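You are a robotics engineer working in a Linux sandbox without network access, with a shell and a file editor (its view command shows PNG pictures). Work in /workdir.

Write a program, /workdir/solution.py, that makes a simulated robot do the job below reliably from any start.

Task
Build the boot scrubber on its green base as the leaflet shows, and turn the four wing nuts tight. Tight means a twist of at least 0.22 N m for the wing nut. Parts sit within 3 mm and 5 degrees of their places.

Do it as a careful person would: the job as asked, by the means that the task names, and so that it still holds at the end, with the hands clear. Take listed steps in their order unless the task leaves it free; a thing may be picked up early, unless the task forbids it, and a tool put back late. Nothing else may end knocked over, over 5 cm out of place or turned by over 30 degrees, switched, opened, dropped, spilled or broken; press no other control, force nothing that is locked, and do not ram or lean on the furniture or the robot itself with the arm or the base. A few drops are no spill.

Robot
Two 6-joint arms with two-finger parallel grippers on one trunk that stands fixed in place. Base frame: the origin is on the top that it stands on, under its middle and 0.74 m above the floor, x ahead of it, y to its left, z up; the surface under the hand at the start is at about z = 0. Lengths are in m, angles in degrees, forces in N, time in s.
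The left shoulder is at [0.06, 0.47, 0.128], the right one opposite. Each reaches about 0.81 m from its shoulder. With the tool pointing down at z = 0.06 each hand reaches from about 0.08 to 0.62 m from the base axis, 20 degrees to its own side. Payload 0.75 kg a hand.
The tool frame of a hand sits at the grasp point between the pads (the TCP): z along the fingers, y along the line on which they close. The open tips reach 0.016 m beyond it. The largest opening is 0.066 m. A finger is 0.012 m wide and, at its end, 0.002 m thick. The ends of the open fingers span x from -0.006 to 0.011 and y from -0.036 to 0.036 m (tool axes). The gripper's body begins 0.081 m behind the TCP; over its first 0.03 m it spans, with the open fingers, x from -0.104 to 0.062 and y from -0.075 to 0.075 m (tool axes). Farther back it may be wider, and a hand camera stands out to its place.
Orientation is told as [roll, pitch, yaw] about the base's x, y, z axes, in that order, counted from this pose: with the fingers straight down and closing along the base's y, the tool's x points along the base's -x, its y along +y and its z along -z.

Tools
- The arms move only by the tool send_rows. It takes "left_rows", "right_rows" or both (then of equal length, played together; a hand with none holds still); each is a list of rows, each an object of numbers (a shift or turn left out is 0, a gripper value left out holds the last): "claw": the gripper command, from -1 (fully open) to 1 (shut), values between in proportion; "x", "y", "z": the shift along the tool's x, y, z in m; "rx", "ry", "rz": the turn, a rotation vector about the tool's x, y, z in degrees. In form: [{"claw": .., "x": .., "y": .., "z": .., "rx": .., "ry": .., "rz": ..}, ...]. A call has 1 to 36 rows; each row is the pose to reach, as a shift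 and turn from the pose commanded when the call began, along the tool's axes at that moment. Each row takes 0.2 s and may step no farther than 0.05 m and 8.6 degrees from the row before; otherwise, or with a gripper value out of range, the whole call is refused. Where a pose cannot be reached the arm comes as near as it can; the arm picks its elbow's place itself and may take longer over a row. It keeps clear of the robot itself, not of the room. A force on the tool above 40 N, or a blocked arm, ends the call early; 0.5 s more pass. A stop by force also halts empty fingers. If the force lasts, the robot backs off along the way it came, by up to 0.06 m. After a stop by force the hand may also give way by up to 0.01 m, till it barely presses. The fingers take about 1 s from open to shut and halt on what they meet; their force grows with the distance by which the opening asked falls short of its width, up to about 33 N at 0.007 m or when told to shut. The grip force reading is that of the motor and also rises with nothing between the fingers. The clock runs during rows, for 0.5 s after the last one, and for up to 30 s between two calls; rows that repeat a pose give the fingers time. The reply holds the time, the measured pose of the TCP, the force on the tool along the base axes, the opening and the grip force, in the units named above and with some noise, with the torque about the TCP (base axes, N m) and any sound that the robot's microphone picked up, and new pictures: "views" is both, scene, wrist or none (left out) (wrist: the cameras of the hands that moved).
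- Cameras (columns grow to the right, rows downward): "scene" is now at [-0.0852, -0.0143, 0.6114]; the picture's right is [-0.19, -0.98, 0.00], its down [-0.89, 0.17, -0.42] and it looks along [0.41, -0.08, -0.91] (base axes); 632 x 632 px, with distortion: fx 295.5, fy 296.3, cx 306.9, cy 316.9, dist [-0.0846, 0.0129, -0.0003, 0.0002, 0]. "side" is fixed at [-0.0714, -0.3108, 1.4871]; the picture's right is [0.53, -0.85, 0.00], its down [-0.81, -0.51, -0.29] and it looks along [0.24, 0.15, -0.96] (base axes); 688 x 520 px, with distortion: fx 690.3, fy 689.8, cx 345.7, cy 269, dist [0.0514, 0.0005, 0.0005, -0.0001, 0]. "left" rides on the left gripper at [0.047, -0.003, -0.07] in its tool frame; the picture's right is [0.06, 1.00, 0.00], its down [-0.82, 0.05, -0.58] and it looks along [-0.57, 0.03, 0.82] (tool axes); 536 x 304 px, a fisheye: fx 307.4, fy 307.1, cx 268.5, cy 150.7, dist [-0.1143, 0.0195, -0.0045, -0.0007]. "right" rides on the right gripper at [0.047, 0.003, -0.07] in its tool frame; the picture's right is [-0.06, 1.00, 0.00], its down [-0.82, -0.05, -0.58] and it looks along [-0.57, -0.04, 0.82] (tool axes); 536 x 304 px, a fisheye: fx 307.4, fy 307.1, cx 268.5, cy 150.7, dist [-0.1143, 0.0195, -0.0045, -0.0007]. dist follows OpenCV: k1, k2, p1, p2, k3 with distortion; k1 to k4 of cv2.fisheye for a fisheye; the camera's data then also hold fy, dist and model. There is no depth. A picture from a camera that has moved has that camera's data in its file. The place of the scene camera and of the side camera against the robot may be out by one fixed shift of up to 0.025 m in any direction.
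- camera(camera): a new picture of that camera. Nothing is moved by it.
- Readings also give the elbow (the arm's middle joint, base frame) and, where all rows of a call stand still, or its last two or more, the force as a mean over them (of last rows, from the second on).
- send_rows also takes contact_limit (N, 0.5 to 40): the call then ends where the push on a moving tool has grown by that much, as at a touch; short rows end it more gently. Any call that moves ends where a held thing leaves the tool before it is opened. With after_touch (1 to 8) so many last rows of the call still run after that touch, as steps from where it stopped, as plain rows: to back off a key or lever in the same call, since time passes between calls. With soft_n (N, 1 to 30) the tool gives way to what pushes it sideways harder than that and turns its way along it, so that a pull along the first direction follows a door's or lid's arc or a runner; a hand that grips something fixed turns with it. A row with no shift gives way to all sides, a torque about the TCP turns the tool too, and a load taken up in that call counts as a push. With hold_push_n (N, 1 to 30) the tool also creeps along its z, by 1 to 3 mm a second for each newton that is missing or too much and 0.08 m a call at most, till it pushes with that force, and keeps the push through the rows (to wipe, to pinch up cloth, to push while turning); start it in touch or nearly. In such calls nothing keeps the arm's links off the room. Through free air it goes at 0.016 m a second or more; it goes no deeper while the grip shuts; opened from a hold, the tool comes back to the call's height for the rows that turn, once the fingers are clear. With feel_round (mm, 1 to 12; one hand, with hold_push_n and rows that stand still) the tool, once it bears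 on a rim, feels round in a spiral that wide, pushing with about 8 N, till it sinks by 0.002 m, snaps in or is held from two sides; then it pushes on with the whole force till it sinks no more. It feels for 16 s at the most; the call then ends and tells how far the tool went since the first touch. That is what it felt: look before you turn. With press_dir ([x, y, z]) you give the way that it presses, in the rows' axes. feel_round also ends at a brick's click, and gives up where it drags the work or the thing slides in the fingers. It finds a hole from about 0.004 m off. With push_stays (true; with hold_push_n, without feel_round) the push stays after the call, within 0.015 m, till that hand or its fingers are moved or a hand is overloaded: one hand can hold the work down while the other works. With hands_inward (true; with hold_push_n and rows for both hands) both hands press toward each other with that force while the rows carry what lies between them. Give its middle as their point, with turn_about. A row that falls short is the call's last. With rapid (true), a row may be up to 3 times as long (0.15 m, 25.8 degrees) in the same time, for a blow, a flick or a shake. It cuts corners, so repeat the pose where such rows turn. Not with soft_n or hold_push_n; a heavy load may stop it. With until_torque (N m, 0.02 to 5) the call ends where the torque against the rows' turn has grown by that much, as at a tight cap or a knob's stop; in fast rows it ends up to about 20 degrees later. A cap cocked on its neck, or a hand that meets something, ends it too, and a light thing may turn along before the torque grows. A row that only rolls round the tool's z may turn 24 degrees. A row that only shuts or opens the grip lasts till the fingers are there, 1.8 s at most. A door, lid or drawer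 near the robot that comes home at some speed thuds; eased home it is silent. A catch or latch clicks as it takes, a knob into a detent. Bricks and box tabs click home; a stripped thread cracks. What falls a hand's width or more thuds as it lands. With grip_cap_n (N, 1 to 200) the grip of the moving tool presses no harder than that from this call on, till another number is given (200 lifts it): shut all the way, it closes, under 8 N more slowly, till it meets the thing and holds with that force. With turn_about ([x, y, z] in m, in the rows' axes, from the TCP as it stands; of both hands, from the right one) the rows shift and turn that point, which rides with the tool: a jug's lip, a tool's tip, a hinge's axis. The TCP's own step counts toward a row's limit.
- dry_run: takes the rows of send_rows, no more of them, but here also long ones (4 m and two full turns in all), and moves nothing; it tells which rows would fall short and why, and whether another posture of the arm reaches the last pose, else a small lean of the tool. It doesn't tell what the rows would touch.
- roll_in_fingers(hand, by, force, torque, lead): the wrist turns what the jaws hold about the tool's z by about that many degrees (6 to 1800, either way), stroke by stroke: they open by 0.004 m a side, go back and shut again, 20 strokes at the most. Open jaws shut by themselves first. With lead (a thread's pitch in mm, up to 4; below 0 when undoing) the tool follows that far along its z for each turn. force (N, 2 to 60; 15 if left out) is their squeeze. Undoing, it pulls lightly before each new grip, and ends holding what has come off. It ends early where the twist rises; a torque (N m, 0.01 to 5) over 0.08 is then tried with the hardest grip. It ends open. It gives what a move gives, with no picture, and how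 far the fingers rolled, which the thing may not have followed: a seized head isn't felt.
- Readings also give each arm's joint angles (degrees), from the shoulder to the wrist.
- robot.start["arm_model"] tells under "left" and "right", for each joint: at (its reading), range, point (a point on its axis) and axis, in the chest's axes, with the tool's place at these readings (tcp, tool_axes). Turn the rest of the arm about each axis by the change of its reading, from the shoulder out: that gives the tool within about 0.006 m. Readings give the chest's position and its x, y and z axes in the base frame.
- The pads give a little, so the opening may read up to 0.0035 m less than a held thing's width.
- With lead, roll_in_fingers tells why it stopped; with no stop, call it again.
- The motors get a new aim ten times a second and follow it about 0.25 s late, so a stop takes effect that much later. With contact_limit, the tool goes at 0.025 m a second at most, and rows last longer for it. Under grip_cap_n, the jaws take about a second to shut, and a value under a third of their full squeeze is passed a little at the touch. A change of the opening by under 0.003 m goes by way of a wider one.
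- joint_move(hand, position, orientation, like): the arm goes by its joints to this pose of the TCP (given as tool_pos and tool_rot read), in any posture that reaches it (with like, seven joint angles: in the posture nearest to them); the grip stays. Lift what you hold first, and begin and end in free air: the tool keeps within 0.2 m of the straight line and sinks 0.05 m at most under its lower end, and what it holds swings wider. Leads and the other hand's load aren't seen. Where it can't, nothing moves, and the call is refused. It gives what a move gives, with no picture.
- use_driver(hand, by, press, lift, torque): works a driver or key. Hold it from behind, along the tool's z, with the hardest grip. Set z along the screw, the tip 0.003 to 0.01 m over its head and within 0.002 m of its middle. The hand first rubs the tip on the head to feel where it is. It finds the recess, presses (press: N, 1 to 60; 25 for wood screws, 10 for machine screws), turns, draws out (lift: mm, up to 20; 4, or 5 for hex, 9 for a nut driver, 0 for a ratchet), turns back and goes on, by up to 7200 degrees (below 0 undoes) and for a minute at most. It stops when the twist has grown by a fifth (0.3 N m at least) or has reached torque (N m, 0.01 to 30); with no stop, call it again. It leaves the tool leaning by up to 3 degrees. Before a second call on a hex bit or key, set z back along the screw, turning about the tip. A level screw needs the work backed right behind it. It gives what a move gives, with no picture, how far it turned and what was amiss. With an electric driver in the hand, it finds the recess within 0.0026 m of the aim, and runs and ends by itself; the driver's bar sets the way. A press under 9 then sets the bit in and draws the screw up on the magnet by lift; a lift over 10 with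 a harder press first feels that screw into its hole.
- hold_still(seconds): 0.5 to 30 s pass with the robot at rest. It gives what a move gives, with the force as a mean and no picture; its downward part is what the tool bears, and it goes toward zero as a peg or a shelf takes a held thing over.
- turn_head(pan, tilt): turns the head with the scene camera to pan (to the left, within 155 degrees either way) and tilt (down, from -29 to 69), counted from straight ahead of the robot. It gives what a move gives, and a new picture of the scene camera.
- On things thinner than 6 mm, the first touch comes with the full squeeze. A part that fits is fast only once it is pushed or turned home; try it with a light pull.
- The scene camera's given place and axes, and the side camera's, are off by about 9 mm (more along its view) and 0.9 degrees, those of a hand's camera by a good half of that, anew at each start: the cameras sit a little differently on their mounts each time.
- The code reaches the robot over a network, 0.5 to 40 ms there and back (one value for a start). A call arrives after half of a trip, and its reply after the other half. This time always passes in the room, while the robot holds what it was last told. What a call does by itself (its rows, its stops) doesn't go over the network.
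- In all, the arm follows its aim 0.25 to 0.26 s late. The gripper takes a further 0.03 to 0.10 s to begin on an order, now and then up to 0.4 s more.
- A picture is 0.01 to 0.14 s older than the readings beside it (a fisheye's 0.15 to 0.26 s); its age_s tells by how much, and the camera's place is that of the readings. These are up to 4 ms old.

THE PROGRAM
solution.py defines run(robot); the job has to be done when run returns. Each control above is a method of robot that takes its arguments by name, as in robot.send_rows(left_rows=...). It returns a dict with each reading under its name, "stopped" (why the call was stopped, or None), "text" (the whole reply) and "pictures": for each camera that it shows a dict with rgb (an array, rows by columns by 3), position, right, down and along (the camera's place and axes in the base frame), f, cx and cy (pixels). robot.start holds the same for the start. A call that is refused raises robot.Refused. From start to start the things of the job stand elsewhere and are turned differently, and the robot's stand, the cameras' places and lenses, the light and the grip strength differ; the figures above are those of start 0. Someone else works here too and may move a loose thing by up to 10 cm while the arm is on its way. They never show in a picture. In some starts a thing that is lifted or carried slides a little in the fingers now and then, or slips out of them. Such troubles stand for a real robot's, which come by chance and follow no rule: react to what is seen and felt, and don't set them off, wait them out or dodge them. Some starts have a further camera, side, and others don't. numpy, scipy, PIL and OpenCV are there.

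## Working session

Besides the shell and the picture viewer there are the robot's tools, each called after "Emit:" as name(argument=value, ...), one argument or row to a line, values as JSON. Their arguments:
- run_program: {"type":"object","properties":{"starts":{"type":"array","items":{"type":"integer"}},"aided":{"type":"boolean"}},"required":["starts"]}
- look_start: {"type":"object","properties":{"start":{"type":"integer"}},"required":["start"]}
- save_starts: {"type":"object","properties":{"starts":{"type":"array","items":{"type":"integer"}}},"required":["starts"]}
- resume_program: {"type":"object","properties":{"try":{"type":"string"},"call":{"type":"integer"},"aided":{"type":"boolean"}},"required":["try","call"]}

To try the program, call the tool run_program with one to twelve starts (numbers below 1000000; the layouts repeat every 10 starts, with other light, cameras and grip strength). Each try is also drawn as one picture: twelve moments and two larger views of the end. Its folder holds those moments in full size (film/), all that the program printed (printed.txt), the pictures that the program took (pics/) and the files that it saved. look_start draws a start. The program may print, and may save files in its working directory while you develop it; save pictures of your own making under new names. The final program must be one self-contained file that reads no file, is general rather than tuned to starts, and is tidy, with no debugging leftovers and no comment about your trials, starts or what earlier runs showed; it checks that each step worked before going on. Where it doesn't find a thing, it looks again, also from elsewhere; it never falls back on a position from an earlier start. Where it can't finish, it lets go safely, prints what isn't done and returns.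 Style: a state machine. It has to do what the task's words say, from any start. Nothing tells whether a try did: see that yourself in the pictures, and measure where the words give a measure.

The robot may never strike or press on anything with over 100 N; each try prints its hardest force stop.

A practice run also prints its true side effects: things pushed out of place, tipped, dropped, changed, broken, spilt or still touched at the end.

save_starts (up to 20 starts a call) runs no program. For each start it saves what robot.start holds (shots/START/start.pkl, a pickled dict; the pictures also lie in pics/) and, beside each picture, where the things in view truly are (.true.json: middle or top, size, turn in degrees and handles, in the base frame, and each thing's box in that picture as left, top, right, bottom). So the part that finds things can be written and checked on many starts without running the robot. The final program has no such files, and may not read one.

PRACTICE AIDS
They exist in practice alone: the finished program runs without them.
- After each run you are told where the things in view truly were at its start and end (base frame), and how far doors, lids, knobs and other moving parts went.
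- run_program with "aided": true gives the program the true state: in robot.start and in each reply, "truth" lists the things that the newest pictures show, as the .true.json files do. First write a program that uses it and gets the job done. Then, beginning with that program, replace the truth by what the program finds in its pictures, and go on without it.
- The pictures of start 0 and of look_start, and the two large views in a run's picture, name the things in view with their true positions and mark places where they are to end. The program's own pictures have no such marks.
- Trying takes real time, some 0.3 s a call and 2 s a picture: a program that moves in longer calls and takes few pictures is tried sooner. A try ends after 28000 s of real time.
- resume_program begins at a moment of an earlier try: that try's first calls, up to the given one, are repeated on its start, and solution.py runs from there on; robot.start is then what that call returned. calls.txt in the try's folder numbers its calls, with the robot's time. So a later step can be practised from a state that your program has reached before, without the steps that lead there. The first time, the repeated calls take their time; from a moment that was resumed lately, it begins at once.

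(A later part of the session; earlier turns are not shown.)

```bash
                return self.choose if not self.move else self.draw_near if self.move.drag else self.grasp
''','''                self.move = self.planner.best_move([part], [arm], self.move.clearing)
                if self.move is None or self.move.part is not part:
                    return self.choose
                return self.draw_near if self.move.drag else self.grasp
''')
E
cat t22.py; cat t19.py | head -40
```

```text
# offline planner check on the true layouts
from t15 import *
BASES=[(.315,-.15),(.265,.1),(.315,-.05),(.315,.15),(.315,.05),(.315,.05),(.315,.15),(.315,.1),(.315,-.15),(.315,.05)]
LEAF=[(.562,-.422,1.3),(.515,-.239,2),(.563,-.358,2),(.569,-.205,-4),(.555,-.237,3.6),(.566,-.235,2.6),(.568,-.177,1.2),(.556,-.252,4.9),(.574,-.463,1.2),(.527,-.291,4.7)]
class R: pass
def layout(n):
    r=R(); r.start=pickle.load(open('../shots/%d/start.pkl'%n,'rb')); b=Builder(r); B=b.bench
    B.base=Body(BASE,flat_pose(*BASES[n],0,0)); B.leaflet=[Body(LEAFLET,flat_pose(*LEAF[n][:2],0,LEAF[n][2]*DEG))]
    T={}
    for f in glob.glob('../shots/%d/pics/*.true.json'%n)+glob.glob('../shots/%d/pics/*.true.json'%(n+10)):
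        j=json.load(open(f))
        for t in (j if isinstance(j,list) else j['things']): T[t['name'],round(t['centre'][0],2),round(t['centre'][1],2)]=t
    for t in T.values():
        k=[k for k in SEARCH_ORDER if k.name in t['name']]
        if k and all(norm(p.frame[:2,3]-body_of(t,1).frame[:2,3])>0.02 for p in B.parts): B.parts.append(Part(k[0],body_of(t,1).frame))
    for a in b.arms: a.reading=joints_for(a.side,b.cell.rest_pose(a))
    return b
if __name__=='__main__':
  for n in map(int,sys.argv[1:] or range(10)):
    b=layout(n); B=b.bench; out=[]; t0=time.time()
    for step in STEPS:
        for i in range(12):
            parts=[p for k in step for p in B.loose(k)]
            if not parts: break
            m=b.planner.best_move(parts,b.arms)
            if m is None:
                out.append('NONE%s'%[(p.kind.name[:3],*p.frame[:2,3].round(3).tolist(),round(yaw_of(p.frame)/DEG)) for p in parts])
                for p in parts: p.seat=B.free_seats(p.kind)[0]; p.frame=B.seat_frame(p.kind,p.seat)
                break
            out.append('%s%s%s%s'%(m.part.kind.name[:3],m.arm.side[0].upper(),'%.0f'%(m.grip.tilt/DEG) if m.grip.tilt else '','' if m.seat is not None else '>(%.2f,%.2f)'%tuple(m.target[:2,3])))
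            m.part.frame,m.part.seat=m.target,m.seat
    print(n,len(B.parts),'%.1fs'%(time.time()-t0),' '.join(out))
from t15 import *
K=[('side',SIDE_BRUSH,SIDE_PATTERN,2,0),('red',sole_brush(RED),sole_pattern(RED),2,0),('black',sole_brush(BLACK),sole_pattern(BLACK),2,0),
   ('strip',COVER_STRIP,STRIP_PATTERN,2,0.014),('bar',SCRAPER_BAR,BAR_PATTERN,2,0),('spacer',SPACER_TUBE,SPACER_PATTERN,4,0),('nut',WING_NUT,NUT_PATTERN,4,0)]
ims=[]
for f in sorted(glob.glob('../runs/00[56]_start2*/log.pkl')):
    L=pickle.load(open(f,'rb')); truth=L[0][2]['truth']; t0=time.time()
    V=[View(l[2]['pictures']['scene']) for l in L if l[0]=='scene']
    sc,F=Ground(V[1:2]).best(BASE_PATTERN)
    base=Body(BASE,F); s=fit(V[1:2],[base],[base],[Belief(base,0.02,2*DEG,5*DEG)],(8,5,3,2))
    # stand-in for the arms' calibration: true base from the truth-fitted camera
    bodies=[body_of(t,1) for t in truth]; v=View([l[2] for l in L if l[0]=='scene'][1]['pictures']['scene']); c=0
    for b in bodies:
        e=Edges(v,b,bodies)
        if len(e.points):
            st=np.arange(-20,21,1.); sh=np.array(list(itertools.product(st,st))); c=c+e.weight@np.minimum(e.response(e.pixels[:,None]+sh),20)
    a,b=v.rays([v.centre,v.centre+sh[c.argmax()]]); v.frame=nudged(v.frame,np.r_[0,0,0,np.cross(b,a)])
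    fit([v],bodies,bodies,[Belief(v,0.02,2*DEG)],(6,4,3,2))
    T=v.frame@inverse(v.given)@base.frame; true=flat_pose(*T[:2,3],0,yaw_of(T)); t0=time.time()
    V[1].frame=true@inverse(base.frame)@V[1].given; base.frame=true
    mountrot=inverse(V[1].given)@V[1].frame; shift=V[1].eye-V[1].given[:3,3]
    for w in V:
        w.frame=pose(w.given[:3,3]+shift,w.given[:3,:3]@mountrot[:3,:3]); fit([w],[base],[base],[Belief(w,0.006,0.5*DEG)],(4,3,2))
    G=Ground(V); G.explain([base])
    ls,LF=G.best(LEAFLET_PATTERN,yaws=np.arange(-40,41,2)*DEG); leaf=Body(LEAFLET,LF); sup=fit(V[1:],[leaf],[leaf],[Belief(leaf,(0.02,0.02,1e-4),1*DEG,5*DEG)],(8,5,3))
    G.explain([leaf],4); G.crop_to_table(); r=[l[2] for l in L if l[0]=='scene'][0]; G.explain([Body(POLE,pose())]+[b for sd in SHOULDERS for b in arm_bodies(sd,joints_for(sd,read_pose(r,sd)),0.066)],4); found=[]
    print(f[-10:-8],'base %.2f'%sc,true[:2,3],'%.1f'%(yaw_of(true)/DEG),'leaf %.2f'%ls,leaf.frame[:2,3],'%.1f'%(yaw_of(leaf.frame)/DEG),np.array(list(sup.values())).round().ravel())
    out=''
    for name,solids,pat,n,z in K:
        out+=' | '+name
        for i in range(n+1):
            sc,F=G.best(pat,z)
            if F is None: out+=' -'; continue
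            b=Body(solids,F); d=min([norm(bb.frame[:2,3]-F[:2,3]) for bb,t in zip(bodies,truth) if name in t['name']],default=1)
            out+=' %.2f'%sc+('(%d)'%(d*1000) if i<n else '!')
            if i<n: G.explain([b]); found.append(b)
    print(out,'t %.1f'%(time.time()-t0))
    ims+=[PAL[l][:500] for l in G.labels] if f[-9] in '038' else []
mont(ims[:9],'../v/m.png',3,0.75)
```

```bash
cd /workdir; ls; ls src dev; wc -l src/*; cat dev/dbg.py; cat dev/mk.py
```

```text
dev
pics
runs
shots
solution.py
src
start0
v
dev:
ba.py
base4.pkl
base4b.pkl
dbg.py
e1.py
e2.py
e3.py
e4.py
e5.py
e6.py
e7.py
e8.py
e9.py
ed.py
exp_head.py
geo.py
kin.py
lib.py
mk.py
mont.py
t1.py
t10.py
t11.py
t12.py
t13.py
t14.py
t15.py
t16.py
t17.py
t18.py
t19.py
t2.py
t20.py
t21.py
t22.py
t23.py
t3.py
t4.py
t5.py
t6.py
t7.py
t8.py
t9.py

src:
a_head.py
b_kinematics.py
c_solids.py
d_vision.py
e_parts.py
f_search.py
g_arm.py
h_kinds.py
i_bench.py
j_cell.py
k_plan.py
m_job.py
    78 src/a_head.py
    51 src/b_kinematics.py
   121 src/c_solids.py
   269 src/d_vision.py
    61 src/e_parts.py
   130 src/f_search.py
   175 src/g_arm.py
    60 src/h_kinds.py
   148 src/i_bench.py
   304 src/j_cell.py
   130 src/k_plan.py
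   439 src/m_job.py
  1966 total
from lib import *
SC=np.array([1e3,1e3,1e3,1/DEG,1/DEG,1/DEG])
_log=[None]; CALLS=[0]; NOW=[0.0]; TRUTH={}; _n=[0]
def log(*a):
    if _log[0] is None: _log[0]=open('log.txt','a')
    print('[%d %.0f c%.0f]'%(CALLS[0],NOW[0],time.process_time()),*[np.round(x,2) if isinstance(x,(np.ndarray,float)) else x for x in a],file=_log[0],flush=True)
class Spy:
    def __init__(s,robot): s._r=robot; s.start=robot.start; s.Refused=robot.Refused; s.last=robot.start
    def __getattr__(s,name):
        f=getattr(s._r,name)
        def g(**k):
            r=f(**k); CALLS[0]+=1; NOW[0]=r.get('time_s',NOW[0]); s.last=r
            if r.get('truth'): TRUTH['now']=r['truth']
            t=r.get('text','')
            if r.get('stopped') or 'out of reach' in t or any(not a.startswith(('left','right','chest','pictures','truth','text','head','time_s','stopped','taken')) for a in r): log('!!',name,(r.get('stopped') or '')[:90],{a:b for a,b in r.items() if not a.startswith(('left','right','chest','pictures','truth','text','head','time_s','stopped'))},[a for a in r if 'reach' in a])
            return r
        return g
def overlay(view,bodies,scene,scale=1.0):
    im=cv2.resize(np.ascontiguousarray(view.rgb[...,::-1]),None,fx=scale,fy=scale,interpolation=cv2.INTER_CUBIC)
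    for b in bodies:
        e=Edges(view,b,scene)
        if not len(e.points): continue
        off,tr=e.search(2)
        for p,o,t in zip(e.pixels,off,tr):
            c=(0,255,0) if t>0.25 and abs(o)<0.5 else (0,255,255) if t>0.25 and abs(o)<1 else (0,0,255) if t>0.25 else (255,0,255)
            q=(p+0.5)*scale-0.5; cv2.circle(im,(int(q[0]*8),int(q[1]*8)),6,c,-1,cv2.LINE_AA,3)
    return im
def snap(tag,ims):
    h=max(i.shape[0] for i in ims); name='d%03d_%d_%s.jpg'%(CALLS[0],_n[0],tag); _n[0]=(_n[0]+1)%10
    cv2.imwrite(name,np.hstack([np.pad(i,((0,h-i.shape[0]),(0,0),(0,0))) for i in ims]),[1,90]); return name
_fit=fit
def fit(sightings,beliefs,reaches=(6,3,2)):
    s=_fit(sightings,beliefs,reaches); tag=sys._getframe(1).f_code.co_name
    if tag not in ('place_head','find_leaflet','sight_fingers'):
        V=list(dict.fromkeys(v for v,_,_ in sightings))
        name=snap(tag,[overlay(v,[b for w,b,_ in sightings if w is v],[c for w,_,c in sightings if w is v][0],1.5) for v in V])
    else: name=tag
    if tag!='place_head': log('   fit',name,' '.join('%.0f/%.0f'%tuple(x) for x in s),*['| '+' '.join('%.1f'%x for x in b.strain()*b.sigma*SC) for b in beliefs])
    return s
def truth_of(part):
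    name=part.kind.name.split()[-2:]; c=carry(part.frame,(lambda p:(p.min(0)+p.max(0))/2)(np.concatenate([s.corners for s in part.solids])))
    T=[t for t in TRUTH.get('now',[]) if name[0] in t['name']]
    if not T: return 'no truth'
    t=min(T,key=lambda t:norm(np.array(t['centre'])-c))
    return 'truth-est %s yaw %.1f'%(((np.array(t['centre'])-c)*1e3).round(1),wrap(t['yaw']*DEG-yaw_of(part.frame),np.pi/2)/DEG)
def setup(robot):
    cell=Cell(robot); bench=cell.bench
    for arm in cell.arms: cell.park(arm)
    for arm in cell.arms: log('fingers',cell.sight_fingers(arm))
    views=[cell.head_view(p) for p in (0,-38)]; log('base',bench.find_base(views[0]),bench.base.frame[:3,3]*1e3)
    seen=inverse(bench.base.frame)@views[0].frame; bench.learn_head(views[0]); bench.place_head(views[1]); bench.find_leaflet(views)
    for arm in cell.arms: log('cal',cell.calibrate(arm))
    log('rms',cell.adjust(),bench.base.frame[:3,3]*1e3,yaw_of(bench.base.frame)/DEG)
    for arm in cell.arms:
        log(arm.side,arm.offsets/DEG,gap(inverse(arm.finger_sighting[0])@arm.mount,pose())*SC)
        for q,s,w in arm.base_sightings: log('   ',q/DEG,gap(tool_pose(arm.side,q+arm.offsets),bench.base.frame@s@inverse(arm.mount))*SC)
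    views[0].frame=bench.base.frame@seen; bench.learn_head(views[0]); bench.leaflet=[]
    cell.survey(); log([(p.kind.name[:7],*(p.frame[:2,3]*1e3).round().astype(int).tolist()) for p in bench.parts])
    return cell
def save_state(b):
    c=b.cell; B=b.bench
    pickle.dump(dict(arms=[(a.offsets,a.mount,a.trim,a.finger_sighting,a.base_sightings) for a in b.arms],base=B.base.frame,leaf=[l.frame for l in B.leaflet],head=(B.head_shift,B.head_turn),
        parts=[(p.kind.name,p.frame,p.seat) for p in B.parts],step=None if b.stock_step is None else STEPS.index(b.stock_step),calls=CALLS[0]),open('state_%d.pkl'%CALLS[0],'wb'))
def load_state(b,path):
    S=pickle.load(open(path,'rb')); B=b.bench; CALLS[0]=S['calls']
    for a,s in zip(b.arms,S['arms']): a.offsets,a.mount,a.trim,a.finger_sighting,a.base_sightings=s; a.lose_aim()
    B.base=Body(BASE,S['base']); B.leaflet=[Body(LEAFLET,f) for f in S['leaf']]; B.head_shift,B.head_turn=S['head']; B.parts=[]
    for n,f,seat in S['parts']:
        p=Part([k for k in SEARCH_ORDER if k.name==n][0],f); p.seat=seat; B.parts.append(p)
    b.stock_step=None if S['step'] is None else STEPS[S['step']]
def wrap_log(cls,name,after):
    f=getattr(cls,name)
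    def g(self,*a,**k):
        r=f(self,*a,**k); after(self,r,*a,**k); return r
    g.__name__=name; setattr(cls,name,g)
def _glide(arm,r,tool,*a,**k):
    if VERBOSE: log('     glide',arm.side[0],'z %.1f'%(tool[2,3]*1e3),'err',(gap(arm.tool,tool)*SC).round(1),'F',arm.reply[arm.side+'_wrist_force'],'o %.1f'%(arm.opening*1e3),'STOP' if r else '')
VERBOSE=True
wrap_log(Arm,'glide',_glide)
wrap_log(Cell,'survey',lambda c,r,*a,**k:log('stock',' '.join('%s(%d,%d)'%(p.kind.name[:3],*(p.frame[:2,3]*1e3)) for p in c.bench.parts if p.seat is None)))
wrap_log(Cell,'adjust',lambda c,r:log('adjust',r,c.bench.base.frame[:3,3]*1e3,yaw_of(c.bench.base.frame)/DEG))
wrap_log(Builder,'measure_held',lambda b,r,**k:log('  held %.2f'%r,b.watching,'from target',(gap(b.move.part.frame,b.move.target)*SC).round(1),'in hand',(gap(inverse(b.move.grip.tool@b.cell.held[b.move.arm][1]),pose())*SC).round(1)))
_ag=agreement
def agreement(view,body,scene):
    a=_ag(view,body,scene); log('   agree %.2f'%a,sys._getframe(1).f_code.co_name); return a
MOVES=[]
_send=Arm.send
def send(arm,aims,opening=None,**o):
    before=(NOW[0],arm.aim,arm.reading,arm.aim_known); r=_send(arm,aims,opening,**o)
    MOVES.append((arm.side,before,np.array(aims,np.float32),NOW[0],arm.reading,arm.load,bool(r),sys._getframe(1).f_locals.get('free',False),sys._getframe(1).f_locals.get('last'),arm.trim.copy(),o)); return r
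Arm.send=send
def drive(robot,resume=None,until=None):
    import traceback
    robot=Spy(robot); t=time.time()
    if resume and 'left' not in robot.start.get('pictures',{}) or resume and 'right' not in robot.start['pictures'] or resume and 'left_tool_pos' not in robot.start:
        r=dict(robot._r.hold_still(seconds=0.5)); r['pictures']={s:robot._r.camera(camera=s)['pictures'][s] for s in SHOULDERS}; robot.start=r
    b=Builder(robot); state=b.get_ready
    if resume: load_state(b,resume); b.cell.adjust(); CALLS[0]+=3; state=b.choose
    while state:
        name=state.__name__
        if name=='choose': save_state(b)
        if until and until(b,name): break
        m=b.move; log('==',name,*([m.arm.side,m.part.kind.name,'seat',m.seat,'tilt %.0f'%(m.grip.tilt/DEG),(m.target[:2,3]*1e3).round()] if name in('inspect','grasp') else []))
        try: state=state()
        except Setback as e: log('SETBACK',e); b.trouble=e; state=b.recover
        except Exception: log(traceback.format_exc()); print('CRASH'); break
    log('real %.0f'%(time.time()-t)); pickle.dump(MOVES,open('moves.pkl','wb')); return b
"""mk.py exp.py: builds a stand-alone solution.py from src + dev helpers + the experiment"""
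import sys,re,glob
src=''.join(open(f).read() for f in sorted(glob.glob('/workdir/src/[a-z]_*.py')))
extra='''
import pickle,time,os,sys
np.set_printoptions(precision=3,suppress=True,linewidth=170)
R0=np.diag([-1.,1,-1])
def tool(r,side): return pose(r[side+'_tool_pos'],Rotation.from_euler('xyz',r[side+'_tool_rot'],degrees=True).as_matrix()@R0)
'''
for f in sys.argv[1:]:
    t=open(f).read().split("if __name__==")[0]
    extra+=re.sub(r'^from (lib|dbg|kin|t\d+|e\d+) import \*\n','',t,flags=re.M)
open('/workdir/solution.py','w').write(src+(extra if sys.argv[1:] else ''))
```

```bash
cd /workdir; cat src/m_job.py
```

```text
# ---------------------------------------------------------------- the job, as a state machine

MOST_SETBACKS, MOST_TRIES, MOST_STROKES = 9, 6, 26
PITCH, TIGHT = 1.25 * MM, 0.38


class Builder:
    """Each state is a method that does one step, checks it and returns the next state.

    get_ready -> choose -> inspect -> grasp -> bring -> align -> insert -> lower -> verify -> choose ...
    A wing nut goes insert -> start_nut -> run_down <-> tighten -> verify. A part that no arm can take
    straight to its seat goes grasp -> lay_down, or inspect -> draw_near. A Setback leads to recover."""

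    def __init__(self, robot):
        self.cell = Cell(robot)
        self.bench, self.arms, self.planner = self.cell.bench, self.cell.arms, Planner(self.cell)
        self.ready, self.move, self.surveyed_for = False, None, None
        self.watching, self.arm_error = False, np.zeros(3)
        self.setbacks = self.searches = self.detours = self.tries = 0
        self.nut_grip, self.running_torques = None, []

    def run(self):
        state = self.get_ready
        while state:
            state = self.advance(state)

    def advance(self, state):
        try:
            return state()
        except (Setback, self.cell.robot.Refused, ValueError) as setback:
            print("setback in %s: %s" % (state.__name__, setback))
            self.setbacks += 1
            if state == self.finish:
                return self.report
            return self.recover if self.setbacks < MOST_SETBACKS else self.give_up

    # -- getting ready and choosing

    def get_ready(self):
        cell, bench = self.cell, self.bench
        for arm in self.arms:
            cell.park(arm, self.setbacks % 2)
            if arm.finger_sighting is None and not cell.sight_fingers(arm):
                raise Setback("the fingers were not seen")
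        views = [cell.head_view(pan + 7 * self.setbacks * (-1) ** self.setbacks) for pan in (0, -38, 38)]
        if not bench.find_base(views[0]):
            raise Setback("the base was not found")
        seen = inverse(bench.base.frame) @ views[0].frame
        bench.learn_head(views[0])
        for view in views[1:]:
            bench.place_head(view)
        bench.find_leaflet(views)
        for arm in self.arms:
            if not cell.calibrate(arm):
                raise Setback("the %s arm could not be calibrated" % arm.side)
        cell.adjust()
        views[0].frame, bench.leaflet = bench.base.frame @ seen, []
        bench.learn_head(views[0])
        self.ready, self.setbacks = True, 0
        return self.choose

    def wanted_kinds(self):
        """The kinds of part that the leaflet's present step still needs."""
        wanted = ([kind for kind in step if self.bench.free_seats(kind)] for step in STEPS)
        return next(filter(None, wanted), [])

    def choose(self):
        kinds = self.wanted_kinds()
        if not kinds:
            return self.finish
        if kinds[0] not in (self.surveyed_for or ()):
            self.cell.survey()
            self.surveyed_for = kinds
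        self.detours += 1
        if self.detours > 12:
            self.detours = 0
            raise Setback("no part gets to its seat")
        self.move = self.planner.best_move([part for kind in kinds for part in self.bench.loose(kind)], self.arms)
        return self.inspect if self.move else self.search

    def search(self):
        """Looks for parts from other places: with the arms parked elsewhere, then with the hands' cameras."""
        kinds = self.wanted_kinds()
        self.searches += 1
        if self.searches % 3 == 1:
            self.cell.survey(1)
        elif self.searches % 3 == 2:
            for part in [part for kind in kinds for part in self.bench.loose(kind)]:
                self.bench.rule_out(part)
            self.cell.comb_table(kinds)
        else:
            self.bench.ruled_out.clear()
            raise Setback("no %s is found that can be taken" % kinds[0].name)
        return self.choose

    # -- taking a part

    def inspect(self):
        """Measures the chosen part with the hand that is to take it."""
        arm, part, other = self.move.arm, self.move.part, self.cell.other(self.move.arm)
        distances = (0.16, 0.2, 0.25, 0.32) if len(part.kind.holes) == 1 else (0.2, 0.25, 0.3, 0.35, 0.42)
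        if Crowd(other.bodies()).clearance([part], 0.25) < 0.25:
            self.cell.park(other)
        tried = []
        while len(tried) < 2 and self.cell.go_and_see(arm, part, self.bench.bodies(), distances, (48, 62, 76),
                                                      other.bodies(), part.frame @ self.move.grip.tool, tried=tried):
            if self.bench.pinpoint(arm.look(), part, 0.03):
                self.move = self.planner.best_move([part], [arm], self.move.clearing)
                if self.move is None or self.move.part is not part:
                    return self.choose
                return self.draw_near if self.move.drag else self.grasp
            tried.append(arm.tool)
        self.bench.rule_out(part)
        if part.kind is not NUT:
            self.surveyed_for = None
        return self.choose

    def grasp(self):
        arm, part, grip = self.move.arm, self.move.part, self.move.grip
        self.cell.travel(arm, backed_off(part.frame @ grip.tool), grip.opening)
        if not self.bench.still_there(arm.look(), part):
            raise Setback("the %s has been moved" % part.kind.name)
        tool = part.frame @ grip.tool
        arm.glide(backed_off(tool, 0.04), 0.05)
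        arm.settle(backed_off(tool, 0.04), PAD[None], 1.5 * MM)
        if arm.glide(backed_off(tool, 0.005), 0.03, contact_limit=20):
            raise Setback("the fingers met something")
        arm.glide(tool, 0.015)
        if arm.settle(tool, PAD[None], 0.9 * MM, 2) > 2.6 * MM:
            raise Setback("the fingers did not get down")
        if not -min(4.5 * MM, 0.6 * grip.width) < arm.set_opening(0) - grip.width < 2.5 * MM:
            raise Setback("the fingers did not close on the " + part.kind.name)
        slip = gap(inverse(tool) @ arm.tool, pose()) * (1, 0, 1, 0, 1, 0)
        self.cell.held[arm] = part, inverse(grip.tool @ nudged(pose(), slip))
        arm.load, self.tries = part.kind.mass, 0
        self.cell.lift_off(arm)
        self.check_hold()
        return self.lay_down if self.move.seat is None else self.bring

    def check_hold(self):
        if self.move.arm.opening < EMPTY:
            raise Setback("the %s has slipped out" % self.move.part.kind.name)

    def tool_for(self, height):
        """The tool's pose that has the held part at the given height over its target."""
        arm = self.move.arm
        tool = raised(self.move.target, height) @ inverse(self.cell.held[arm][1])
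        return arm.leaned(tool) if self.move.part.kind is NUT else tool

    def follow_hand(self):
        """Notes where the held part is now; returns its step from the target."""
        part, in_hand = self.cell.held[self.move.arm]
        part.frame = self.move.arm.tool @ in_hand
        return gap(part.frame, self.move.target)

    def let_go(self, opening):
        arm = self.move.arm
        del self.cell.held[arm]
        self.move.part.frame = self.move.target
        arm.set_opening(opening)
        arm.load = 0.0

    def lay_down(self):
        arm = self.move.arm
        self.cell.travel(arm, self.tool_for(0.06))
        self.check_hold()
        if not arm.glide(self.tool_for(0.005), 0.03, free=False, contact_limit=20):
            arm.glide(self.tool_for(-0.001), 0.015, free=False)
        self.let_go(self.move.grip.opening)
        arm.glide(backed_off(arm.tool, 0.06), 0.06)
        return self.choose

    def draw_near(self):
        raise Setback("not yet")

    # -- setting a part on its pegs

    def peg_top(self):
        """The height over its seat at which the held part meets the pegs."""
        return self.move.part.kind.peg + self.bench.base.frame[2, 3] - self.move.target[2, 3]

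    def bring(self):
        """Carries the part to well above its seat, and has the other hand's camera watch the place."""
        arm, part, target = self.move.arm, self.move.part, self.move.target
        lever = norm(carry(self.cell.held[arm][1], Body(part.solids, pose()).corners()) - PAD).max()
        high = self.tool_for(self.planner.hover_height(part.kind, target) + 1.3 * lever * SLIP)
        inward = unit((SHOULDERS[arm.side] - high[:3, 3]) * (1, 1, 0))
        stages = (pose(inward * distance) @ high for distance in np.arange(0, 0.1, 0.01))
        self.cell.travel(arm, next((stage for stage in stages if arm.reaches(stage, 5 * DEG)), high))
        self.check_hold()
        self.follow_hand()
        twists = np.arange(0, 360, 45) * DEG if part.kind is NUT else [0]
        way = [body for tool in (self.tool_for(0), self.tool_for(self.peg_top()), arm.tool) if arm.reaches(tool, 0)
               for twist in twists
               for body in arm.bodies(joints_for(arm.side, tool) + np.eye(6)[5] * twist, WIDE_OPEN)[2:]]
        other = self.cell.other(arm)
        self.watching = self.cell.go_and_see(other, part, self.bench.bodies() + arm.bodies(),
                                             (0.2, 0.25, 0.3, 0.36, 0.44), (22, 33, 44), way + [part],
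                                             also=Body(part.solids, target).corners())
        if not self.watching:
            self.cell.park(other)
        return self.align

    def look_at_work(self):
        """Pictures of the work from both hands, each with the things that it may show."""
        arm = self.move.arm
        views = [arm.look()] + ([self.cell.other(arm).look()] if self.watching else [])
        return list(zip(views, [self.bench.bodies(), self.bench.bodies() + arm.bodies()]))

    def landmarks(self):
        """The base and the parts that the present one is to rest on."""
        level = self.move.target[2, 3]
        return [self.bench.base] + [part for part in self.bench.seated()
                                    if abs(part.corners()[:, 2].max() - level) < 2 * MM
                                    and norm(part.frame[:3, 3] - self.move.target[:3, 3]) < 0.1]

    def measure_held(self, search=False):
        """Measures the held part against the base with both hands' cameras; returns how well it fits."""
        self.check_hold()
        arm, part, landmarks = self.move.arm, self.move.part, self.landmarks()
        (own, _), *others = sights = self.look_at_work()
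        self.follow_hand()
        for view, scene in others:
            fit([(view, body, scene) for body in landmarks], [Belief([view], 1 * MM, 0.2 * DEG)], (4, 3, 2))
        pad, sightings = arm.tool @ pose(PAD - Z * 4 * MM), [(view, part, scene) for view, scene in sights]
        if search and part.kind is NUT:
            search_pose(sightings, pad, (0.005, 0, 0.004, 0, 12 * DEG, 40 * DEG), (MM, 1, MM, 1, 4 * DEG, 4 * DEG))
        elif search:
            search_pose(sightings, pad, (0.014, 0, 0.008, 0, 18 * DEG, 0), (2 * MM, 1, 1.6 * MM, 1, 1.2 * DEG, 1))
        spin = 6 if part.kind is NUT else 0.3
        beliefs = [Belief([own, part, *own.screens], 0.8 * MM, 0.2 * DEG, pad),
                   Belief([part], np.array([3, 0.3, 2]) * MM, np.array([0.5, 3, spin]) * DEG, pad),
                   *(Belief([view], 0.5 * MM, 0.1 * DEG) for view, _ in others)]
        sightings += [(view, body, scene) for view, scene in sights for body in landmarks]
        support = fit(sightings, beliefs, (6, 4, 3, 2))
        if support[len(sights):, 1].sum() > 40 and share(support[len(sights):]) < 0.3:
            raise Setback("the base is not where it was")
        self.cell.held[arm] = part, inverse(arm.tool) @ part.frame
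        self.arm_error = (arm.tool @ arm.mount @ inverse(own.frame) @ part.frame - part.frame)[:3, 3]
        if part.kind is NUT:
            self.move.target = self.move.target @ flat_pose(0, 0, 0, gap(part.frame, self.move.target)[5])
        return share(support[:len(sights)])

    def align(self):
        arm, part = self.move.arm, self.move.part
        self.tries += 1
        if self.tries > MOST_TRIES:
            raise Setback("the %s does not go on" % part.kind.name)
        if self.measure_held(search=True) < 0.33:
            raise Setback("the %s is not seen in the fingers" % part.kind.name)
        way = [self.tool_for(height) for height in (0, self.peg_top() + 0.01)]
        if self.planner.hand_room(arm, Crowd(self.cell.obstacles(arm)), way, arm.opening) < -2.5 * MM:
            raise Setback("the %s has slid too far in the fingers" % part.kind.name)
        level = self.tool_for(self.follow_hand()[2])
        if arm.reaches(level):
            arm.glide(level, 0.04)
        arm.glide(way[1], 0.04)
        self.measure_held(search=True)
        return self.insert

    def on_pegs(self):
        """Whether the pictures show all the held part's holes below the tops of the pegs."""
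        part = self.move.part
        if self.measure_held() < 0.5:
            self.measure_held(search=True)
        miss = carry(part.frame, part.kind.holes) - carry(raised(self.move.target, self.peg_top()), part.kind.holes)
        return miss[:, 2].max() < -2.5 * MM and norm(miss[:, :2]).max() < 3.5 * MM

    def feel_around(self, height, radius):
        """Rubs the part over the pegs in a spiral, so that the soft arm drops it in where it fits."""
        arm, tool, centre = self.move.arm, self.tool_for(height), raised(self.move.target, height)
        lever = abs(self.move.part.kind.holes).max() or np.inf
        steps = [radius * np.sin(angle / 8) ** 0.7
                 * np.array([np.cos(angle), np.sin(angle), 0, 0, 0, 0.7 * np.sin(0.6 * angle) / lever])
                 for angle in np.linspace(0, 8 * np.pi, 34, endpoint=False)] + [np.zeros(6)] * 2
        arm.play([joints_for(arm.side, nudged(centre, step) @ inverse(centre) @ tool) for step in steps], free=False)

    def insert(self):
        arm, part, top = self.move.arm, self.move.part, self.peg_top()
        onward = self.start_nut if part.kind is NUT else self.lower
        arm.glide(self.tool_for(top + 0.005), 0.015)
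        arm.glide(self.tool_for(top + 0.002), 0.01)
        arm.settle(self.tool_for(top + 0.002), carry(self.cell.held[arm][1], part.kind.holes), 0.8 * MM, 3)
        arm.glide(self.tool_for(top - 0.0055), 0.008, free=False)
        if self.on_pegs():
            return onward
        self.feel_around(top - 0.005, 3 * MM)
        arm.glide(self.tool_for(top - 0.006), 0.008, free=False)
        if self.on_pegs() or part.kind is NUT:
            return onward
        arm.glide(self.tool_for(top + 0.012), 0.02, free=False)
        return self.align

    def lower(self):
        arm, part = self.move.arm, self.move.part
        for _ in range(4):
            if not arm.glide(self.tool_for(0.003), 0.03, free=False, contact_limit=20):
                arm.glide(self.tool_for(-0.0015), 0.01, free=False)
            if self.measure_held() < 0.5:
                self.measure_held(search=True)
            height = (carry(part.frame, part.kind.holes) - self.move.target[:3, 3])[:, 2]
            if height.max() < 4 * MM:
                self.let_go(release_opening(self.move.grip))
                return self.verify
            self.feel_around(max(height.mean() - 0.004, -0.001), 1.5 * MM)
        raise Setback("the %s stuck on its way down" % part.kind.name)

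    # -- screwing a wing nut on

    def sweep(self, angle, drop, step, **options):
        """Turns the hand clockwise about the stud, from the pose `nut_grip` on, while it sinks by `drop`."""
        arm, axis = self.move.arm, pose(self.move.target[:3, 3] + self.arm_error)
        tools = [axis @ flat_pose(0, 0, -drop * part, -angle * part) @ inverse(axis) @ self.nut_grip
                 for part in np.linspace(0, 1, int(abs(angle) / step) + 2)[1:]]
        self.nut_grip = tools[-1]
        return arm.play([joints_for(arm.side, arm.leaned(tool)) for tool in tools], free=False, **options)

    def grip_on_stud(self, height):
        """The pose that holds the nut as it is turned now, with its foot at the given height over the strip."""
        nut = self.move.arm.tool @ self.cell.held[self.move.arm][1]
        spot = self.move.target[:3, 3] + self.arm_error + Z * (height + 1 * MM)
        return flat_pose(*spot, yaw_of(nut)) @ self.move.grip.tool

    def start_nut(self):
        """Gives the nut its first turn under a light push, and tries it with a light pull."""
        arm, top = self.move.arm, self.peg_top()
        self.nut_grip = raised(self.move.target, top - 0.0055) @ inverse(self.cell.held[arm][1])
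        jammed = self.sweep(LAST_TWIST - arm.reading[5], PITCH, 7.5 * DEG, until_torque=0.25)
        before = arm.tool
        arm.glide(raised(before, 0.006), 0.01, free=False)
        if arm.tool[2, 3] - before[2, 3] < 2.8 * MM and not jammed:
            arm.glide(before, 0.01, free=False)
            self.nut_grip, self.running_torques = self.grip_on_stud(top - 0.005), []
            self.cell.held[arm] = self.move.part, inverse(self.move.grip.tool)
            return self.run_down
        if arm.glide(raised(before, 0.02), 0.02, free=False, contact_limit=20):
            raise Setback("the wing nut has jammed")
        arm.swing([joints_for(arm.side, self.tool_for(top + 0.014))])
        return self.align

    def twist_torque(self):
        return self.move.arm.reply[self.move.arm.side + "_wrist_torque"][2]

    def run_down(self):
        """Takes a new grip half a turn back and turns on, till the nut resists."""
        arm, grip = self.move.arm, self.move.grip
        while len(self.running_torques) < MOST_STROKES:
            arm.set_opening(0.054)
            self.sweep(-np.pi, 0, 20 * DEG, rapid=True)
            arm.settle(arm.leaned(self.nut_grip), PAD[None], 1.2 * MM, 2)
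            if not -4.5 * MM < arm.set_opening(0) - grip.width < 4 * MM:
                raise Setback("the fingers did not close on the wing nut")
            height = (self.nut_grip @ inverse(grip.tool) - self.move.target)[2, 3] - self.arm_error[2] - 1 * MM
            angle = 90 * DEG - arm.reading[5]
            drop = np.clip(PITCH * angle / (2 * np.pi), 0, max(height, 0))
            stopped = self.sweep(angle, drop, 7 * DEG, until_torque=0.2)
            self.running_torques.append(self.twist_torque())
            if stopped:
                self.nut_grip = self.grip_on_stud(max(height - drop, 0))
                return self.tighten
        raise Setback("the wing nut turns without getting tight")

    def tighten(self):
        """Turns on in small steps till the torque stands well above what the wrist's friction shows."""
        arm, start = self.move.arm, self.move.arm.reading[5]
        friction = np.clip(np.median(self.running_torques), 0.08, 0.2)
        while arm.reading[5] < min(start + 70 * DEG, LAST_TWIST):
            self.sweep(3.5 * DEG, 0, 1.3 * DEG)
            if self.twist_torque() > friction + TIGHT:
                arm.send([arm.aim] * 3)
                if self.twist_torque() > friction + TIGHT - 0.05:
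                    self.let_go(0.05)
                    return self.verify
            if arm.reading[5] < joints_for(arm.side, arm.leaned(self.nut_grip))[5] - arm.offsets[5] - 15 * DEG:
                raise Setback("the wrist does not follow")
        return self.run_down

    # -- checking, recovering and ending

    def verify(self):
        """Draws the hand back and sees that the part lies in its seat."""
        arm, part, target = self.move.arm, self.move.part, self.move.target
        clear = raised(arm.tool, self.planner.hover_height(part.kind, target) + 0.01)
        arm.glide(clear if arm.reaches(clear) else arm.leaned(clear), 0.05)
        sights = self.look_at_work()
        sightings = [(view, part, scene) for view, scene in sights]
        if part.kind is NUT:
            search_pose(sightings, target, (MM, MM, 0.004, 0, 0, 90 * DEG), (MM, MM, MM, 1, 1, 4 * DEG))
        beliefs = [Belief([part], 2 * MM, 1.5 * DEG), *(Belief([view], 0.8 * MM, 0.2 * DEG) for view, _ in sights)]
        sightings += [(view, body, scene) for view, scene in sights for body in self.landmarks()]
        support = fit(sightings, beliefs, (5, 3, 2))
        miss = norm(carry(part.frame, part.kind.holes) - carry(target, part.kind.holes)).max()
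        if share(support[:len(sights)]) < 0.25 or miss > 4.5 * MM:
            raise Setback("the %s is not seen in its seat" % part.kind.name)
        part.seat, part.frame = self.move.seat, target
        self.setbacks = self.searches = self.detours = 0
        return self.choose

    def recover(self):
        """Frees the hands, puts down what one of them holds, and has the bench looked at anew."""
        self.surveyed_for = None
        for arm in self.arms:
            self.cell.withdraw(arm)
        if not self.ready:
            return self.get_ready
        for arm, (part, _) in self.cell.held.items():
            spot = self.planner.spot_for(arm, part, self.move.grip, onward=False)
            if spot is None:
                raise Setback("there is no place for the " + part.kind.name)
            self.move = Move(arm, part, self.move.grip, spot)
            self.cell.held[arm] = part, inverse(self.move.grip.tool)
            return self.lay_down
        return self.choose

    def give_up(self):
        """Lets go of a part that could not be put down in a free place, as low as it can be brought."""
        for arm in list(self.cell.held):
            del self.cell.held[arm]
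            low = raised(arm.tool, PAD[2] - arm.tool[2, 3])
            if arm.reaches(low):
                arm.glide(low, 0.03, free=False, contact_limit=15)
            arm.set_opening(arm.opening + 0.012)
        return self.finish

    def finish(self):
        for arm in self.arms:
            self.cell.withdraw(arm)
        for arm in self.arms:
            self.cell.park(arm)
        return self.report

    def report(self):
        left = ["%d x %s" % (len(self.bench.free_seats(kind)), kind.name)
                for step in STEPS for kind in step if self.bench.free_seats(kind)]
        print("not done: " + ", ".join(left) if left else "the boot scrubber is built and its wing nuts are tight")


def run(robot):
    Builder(robot).run()
```

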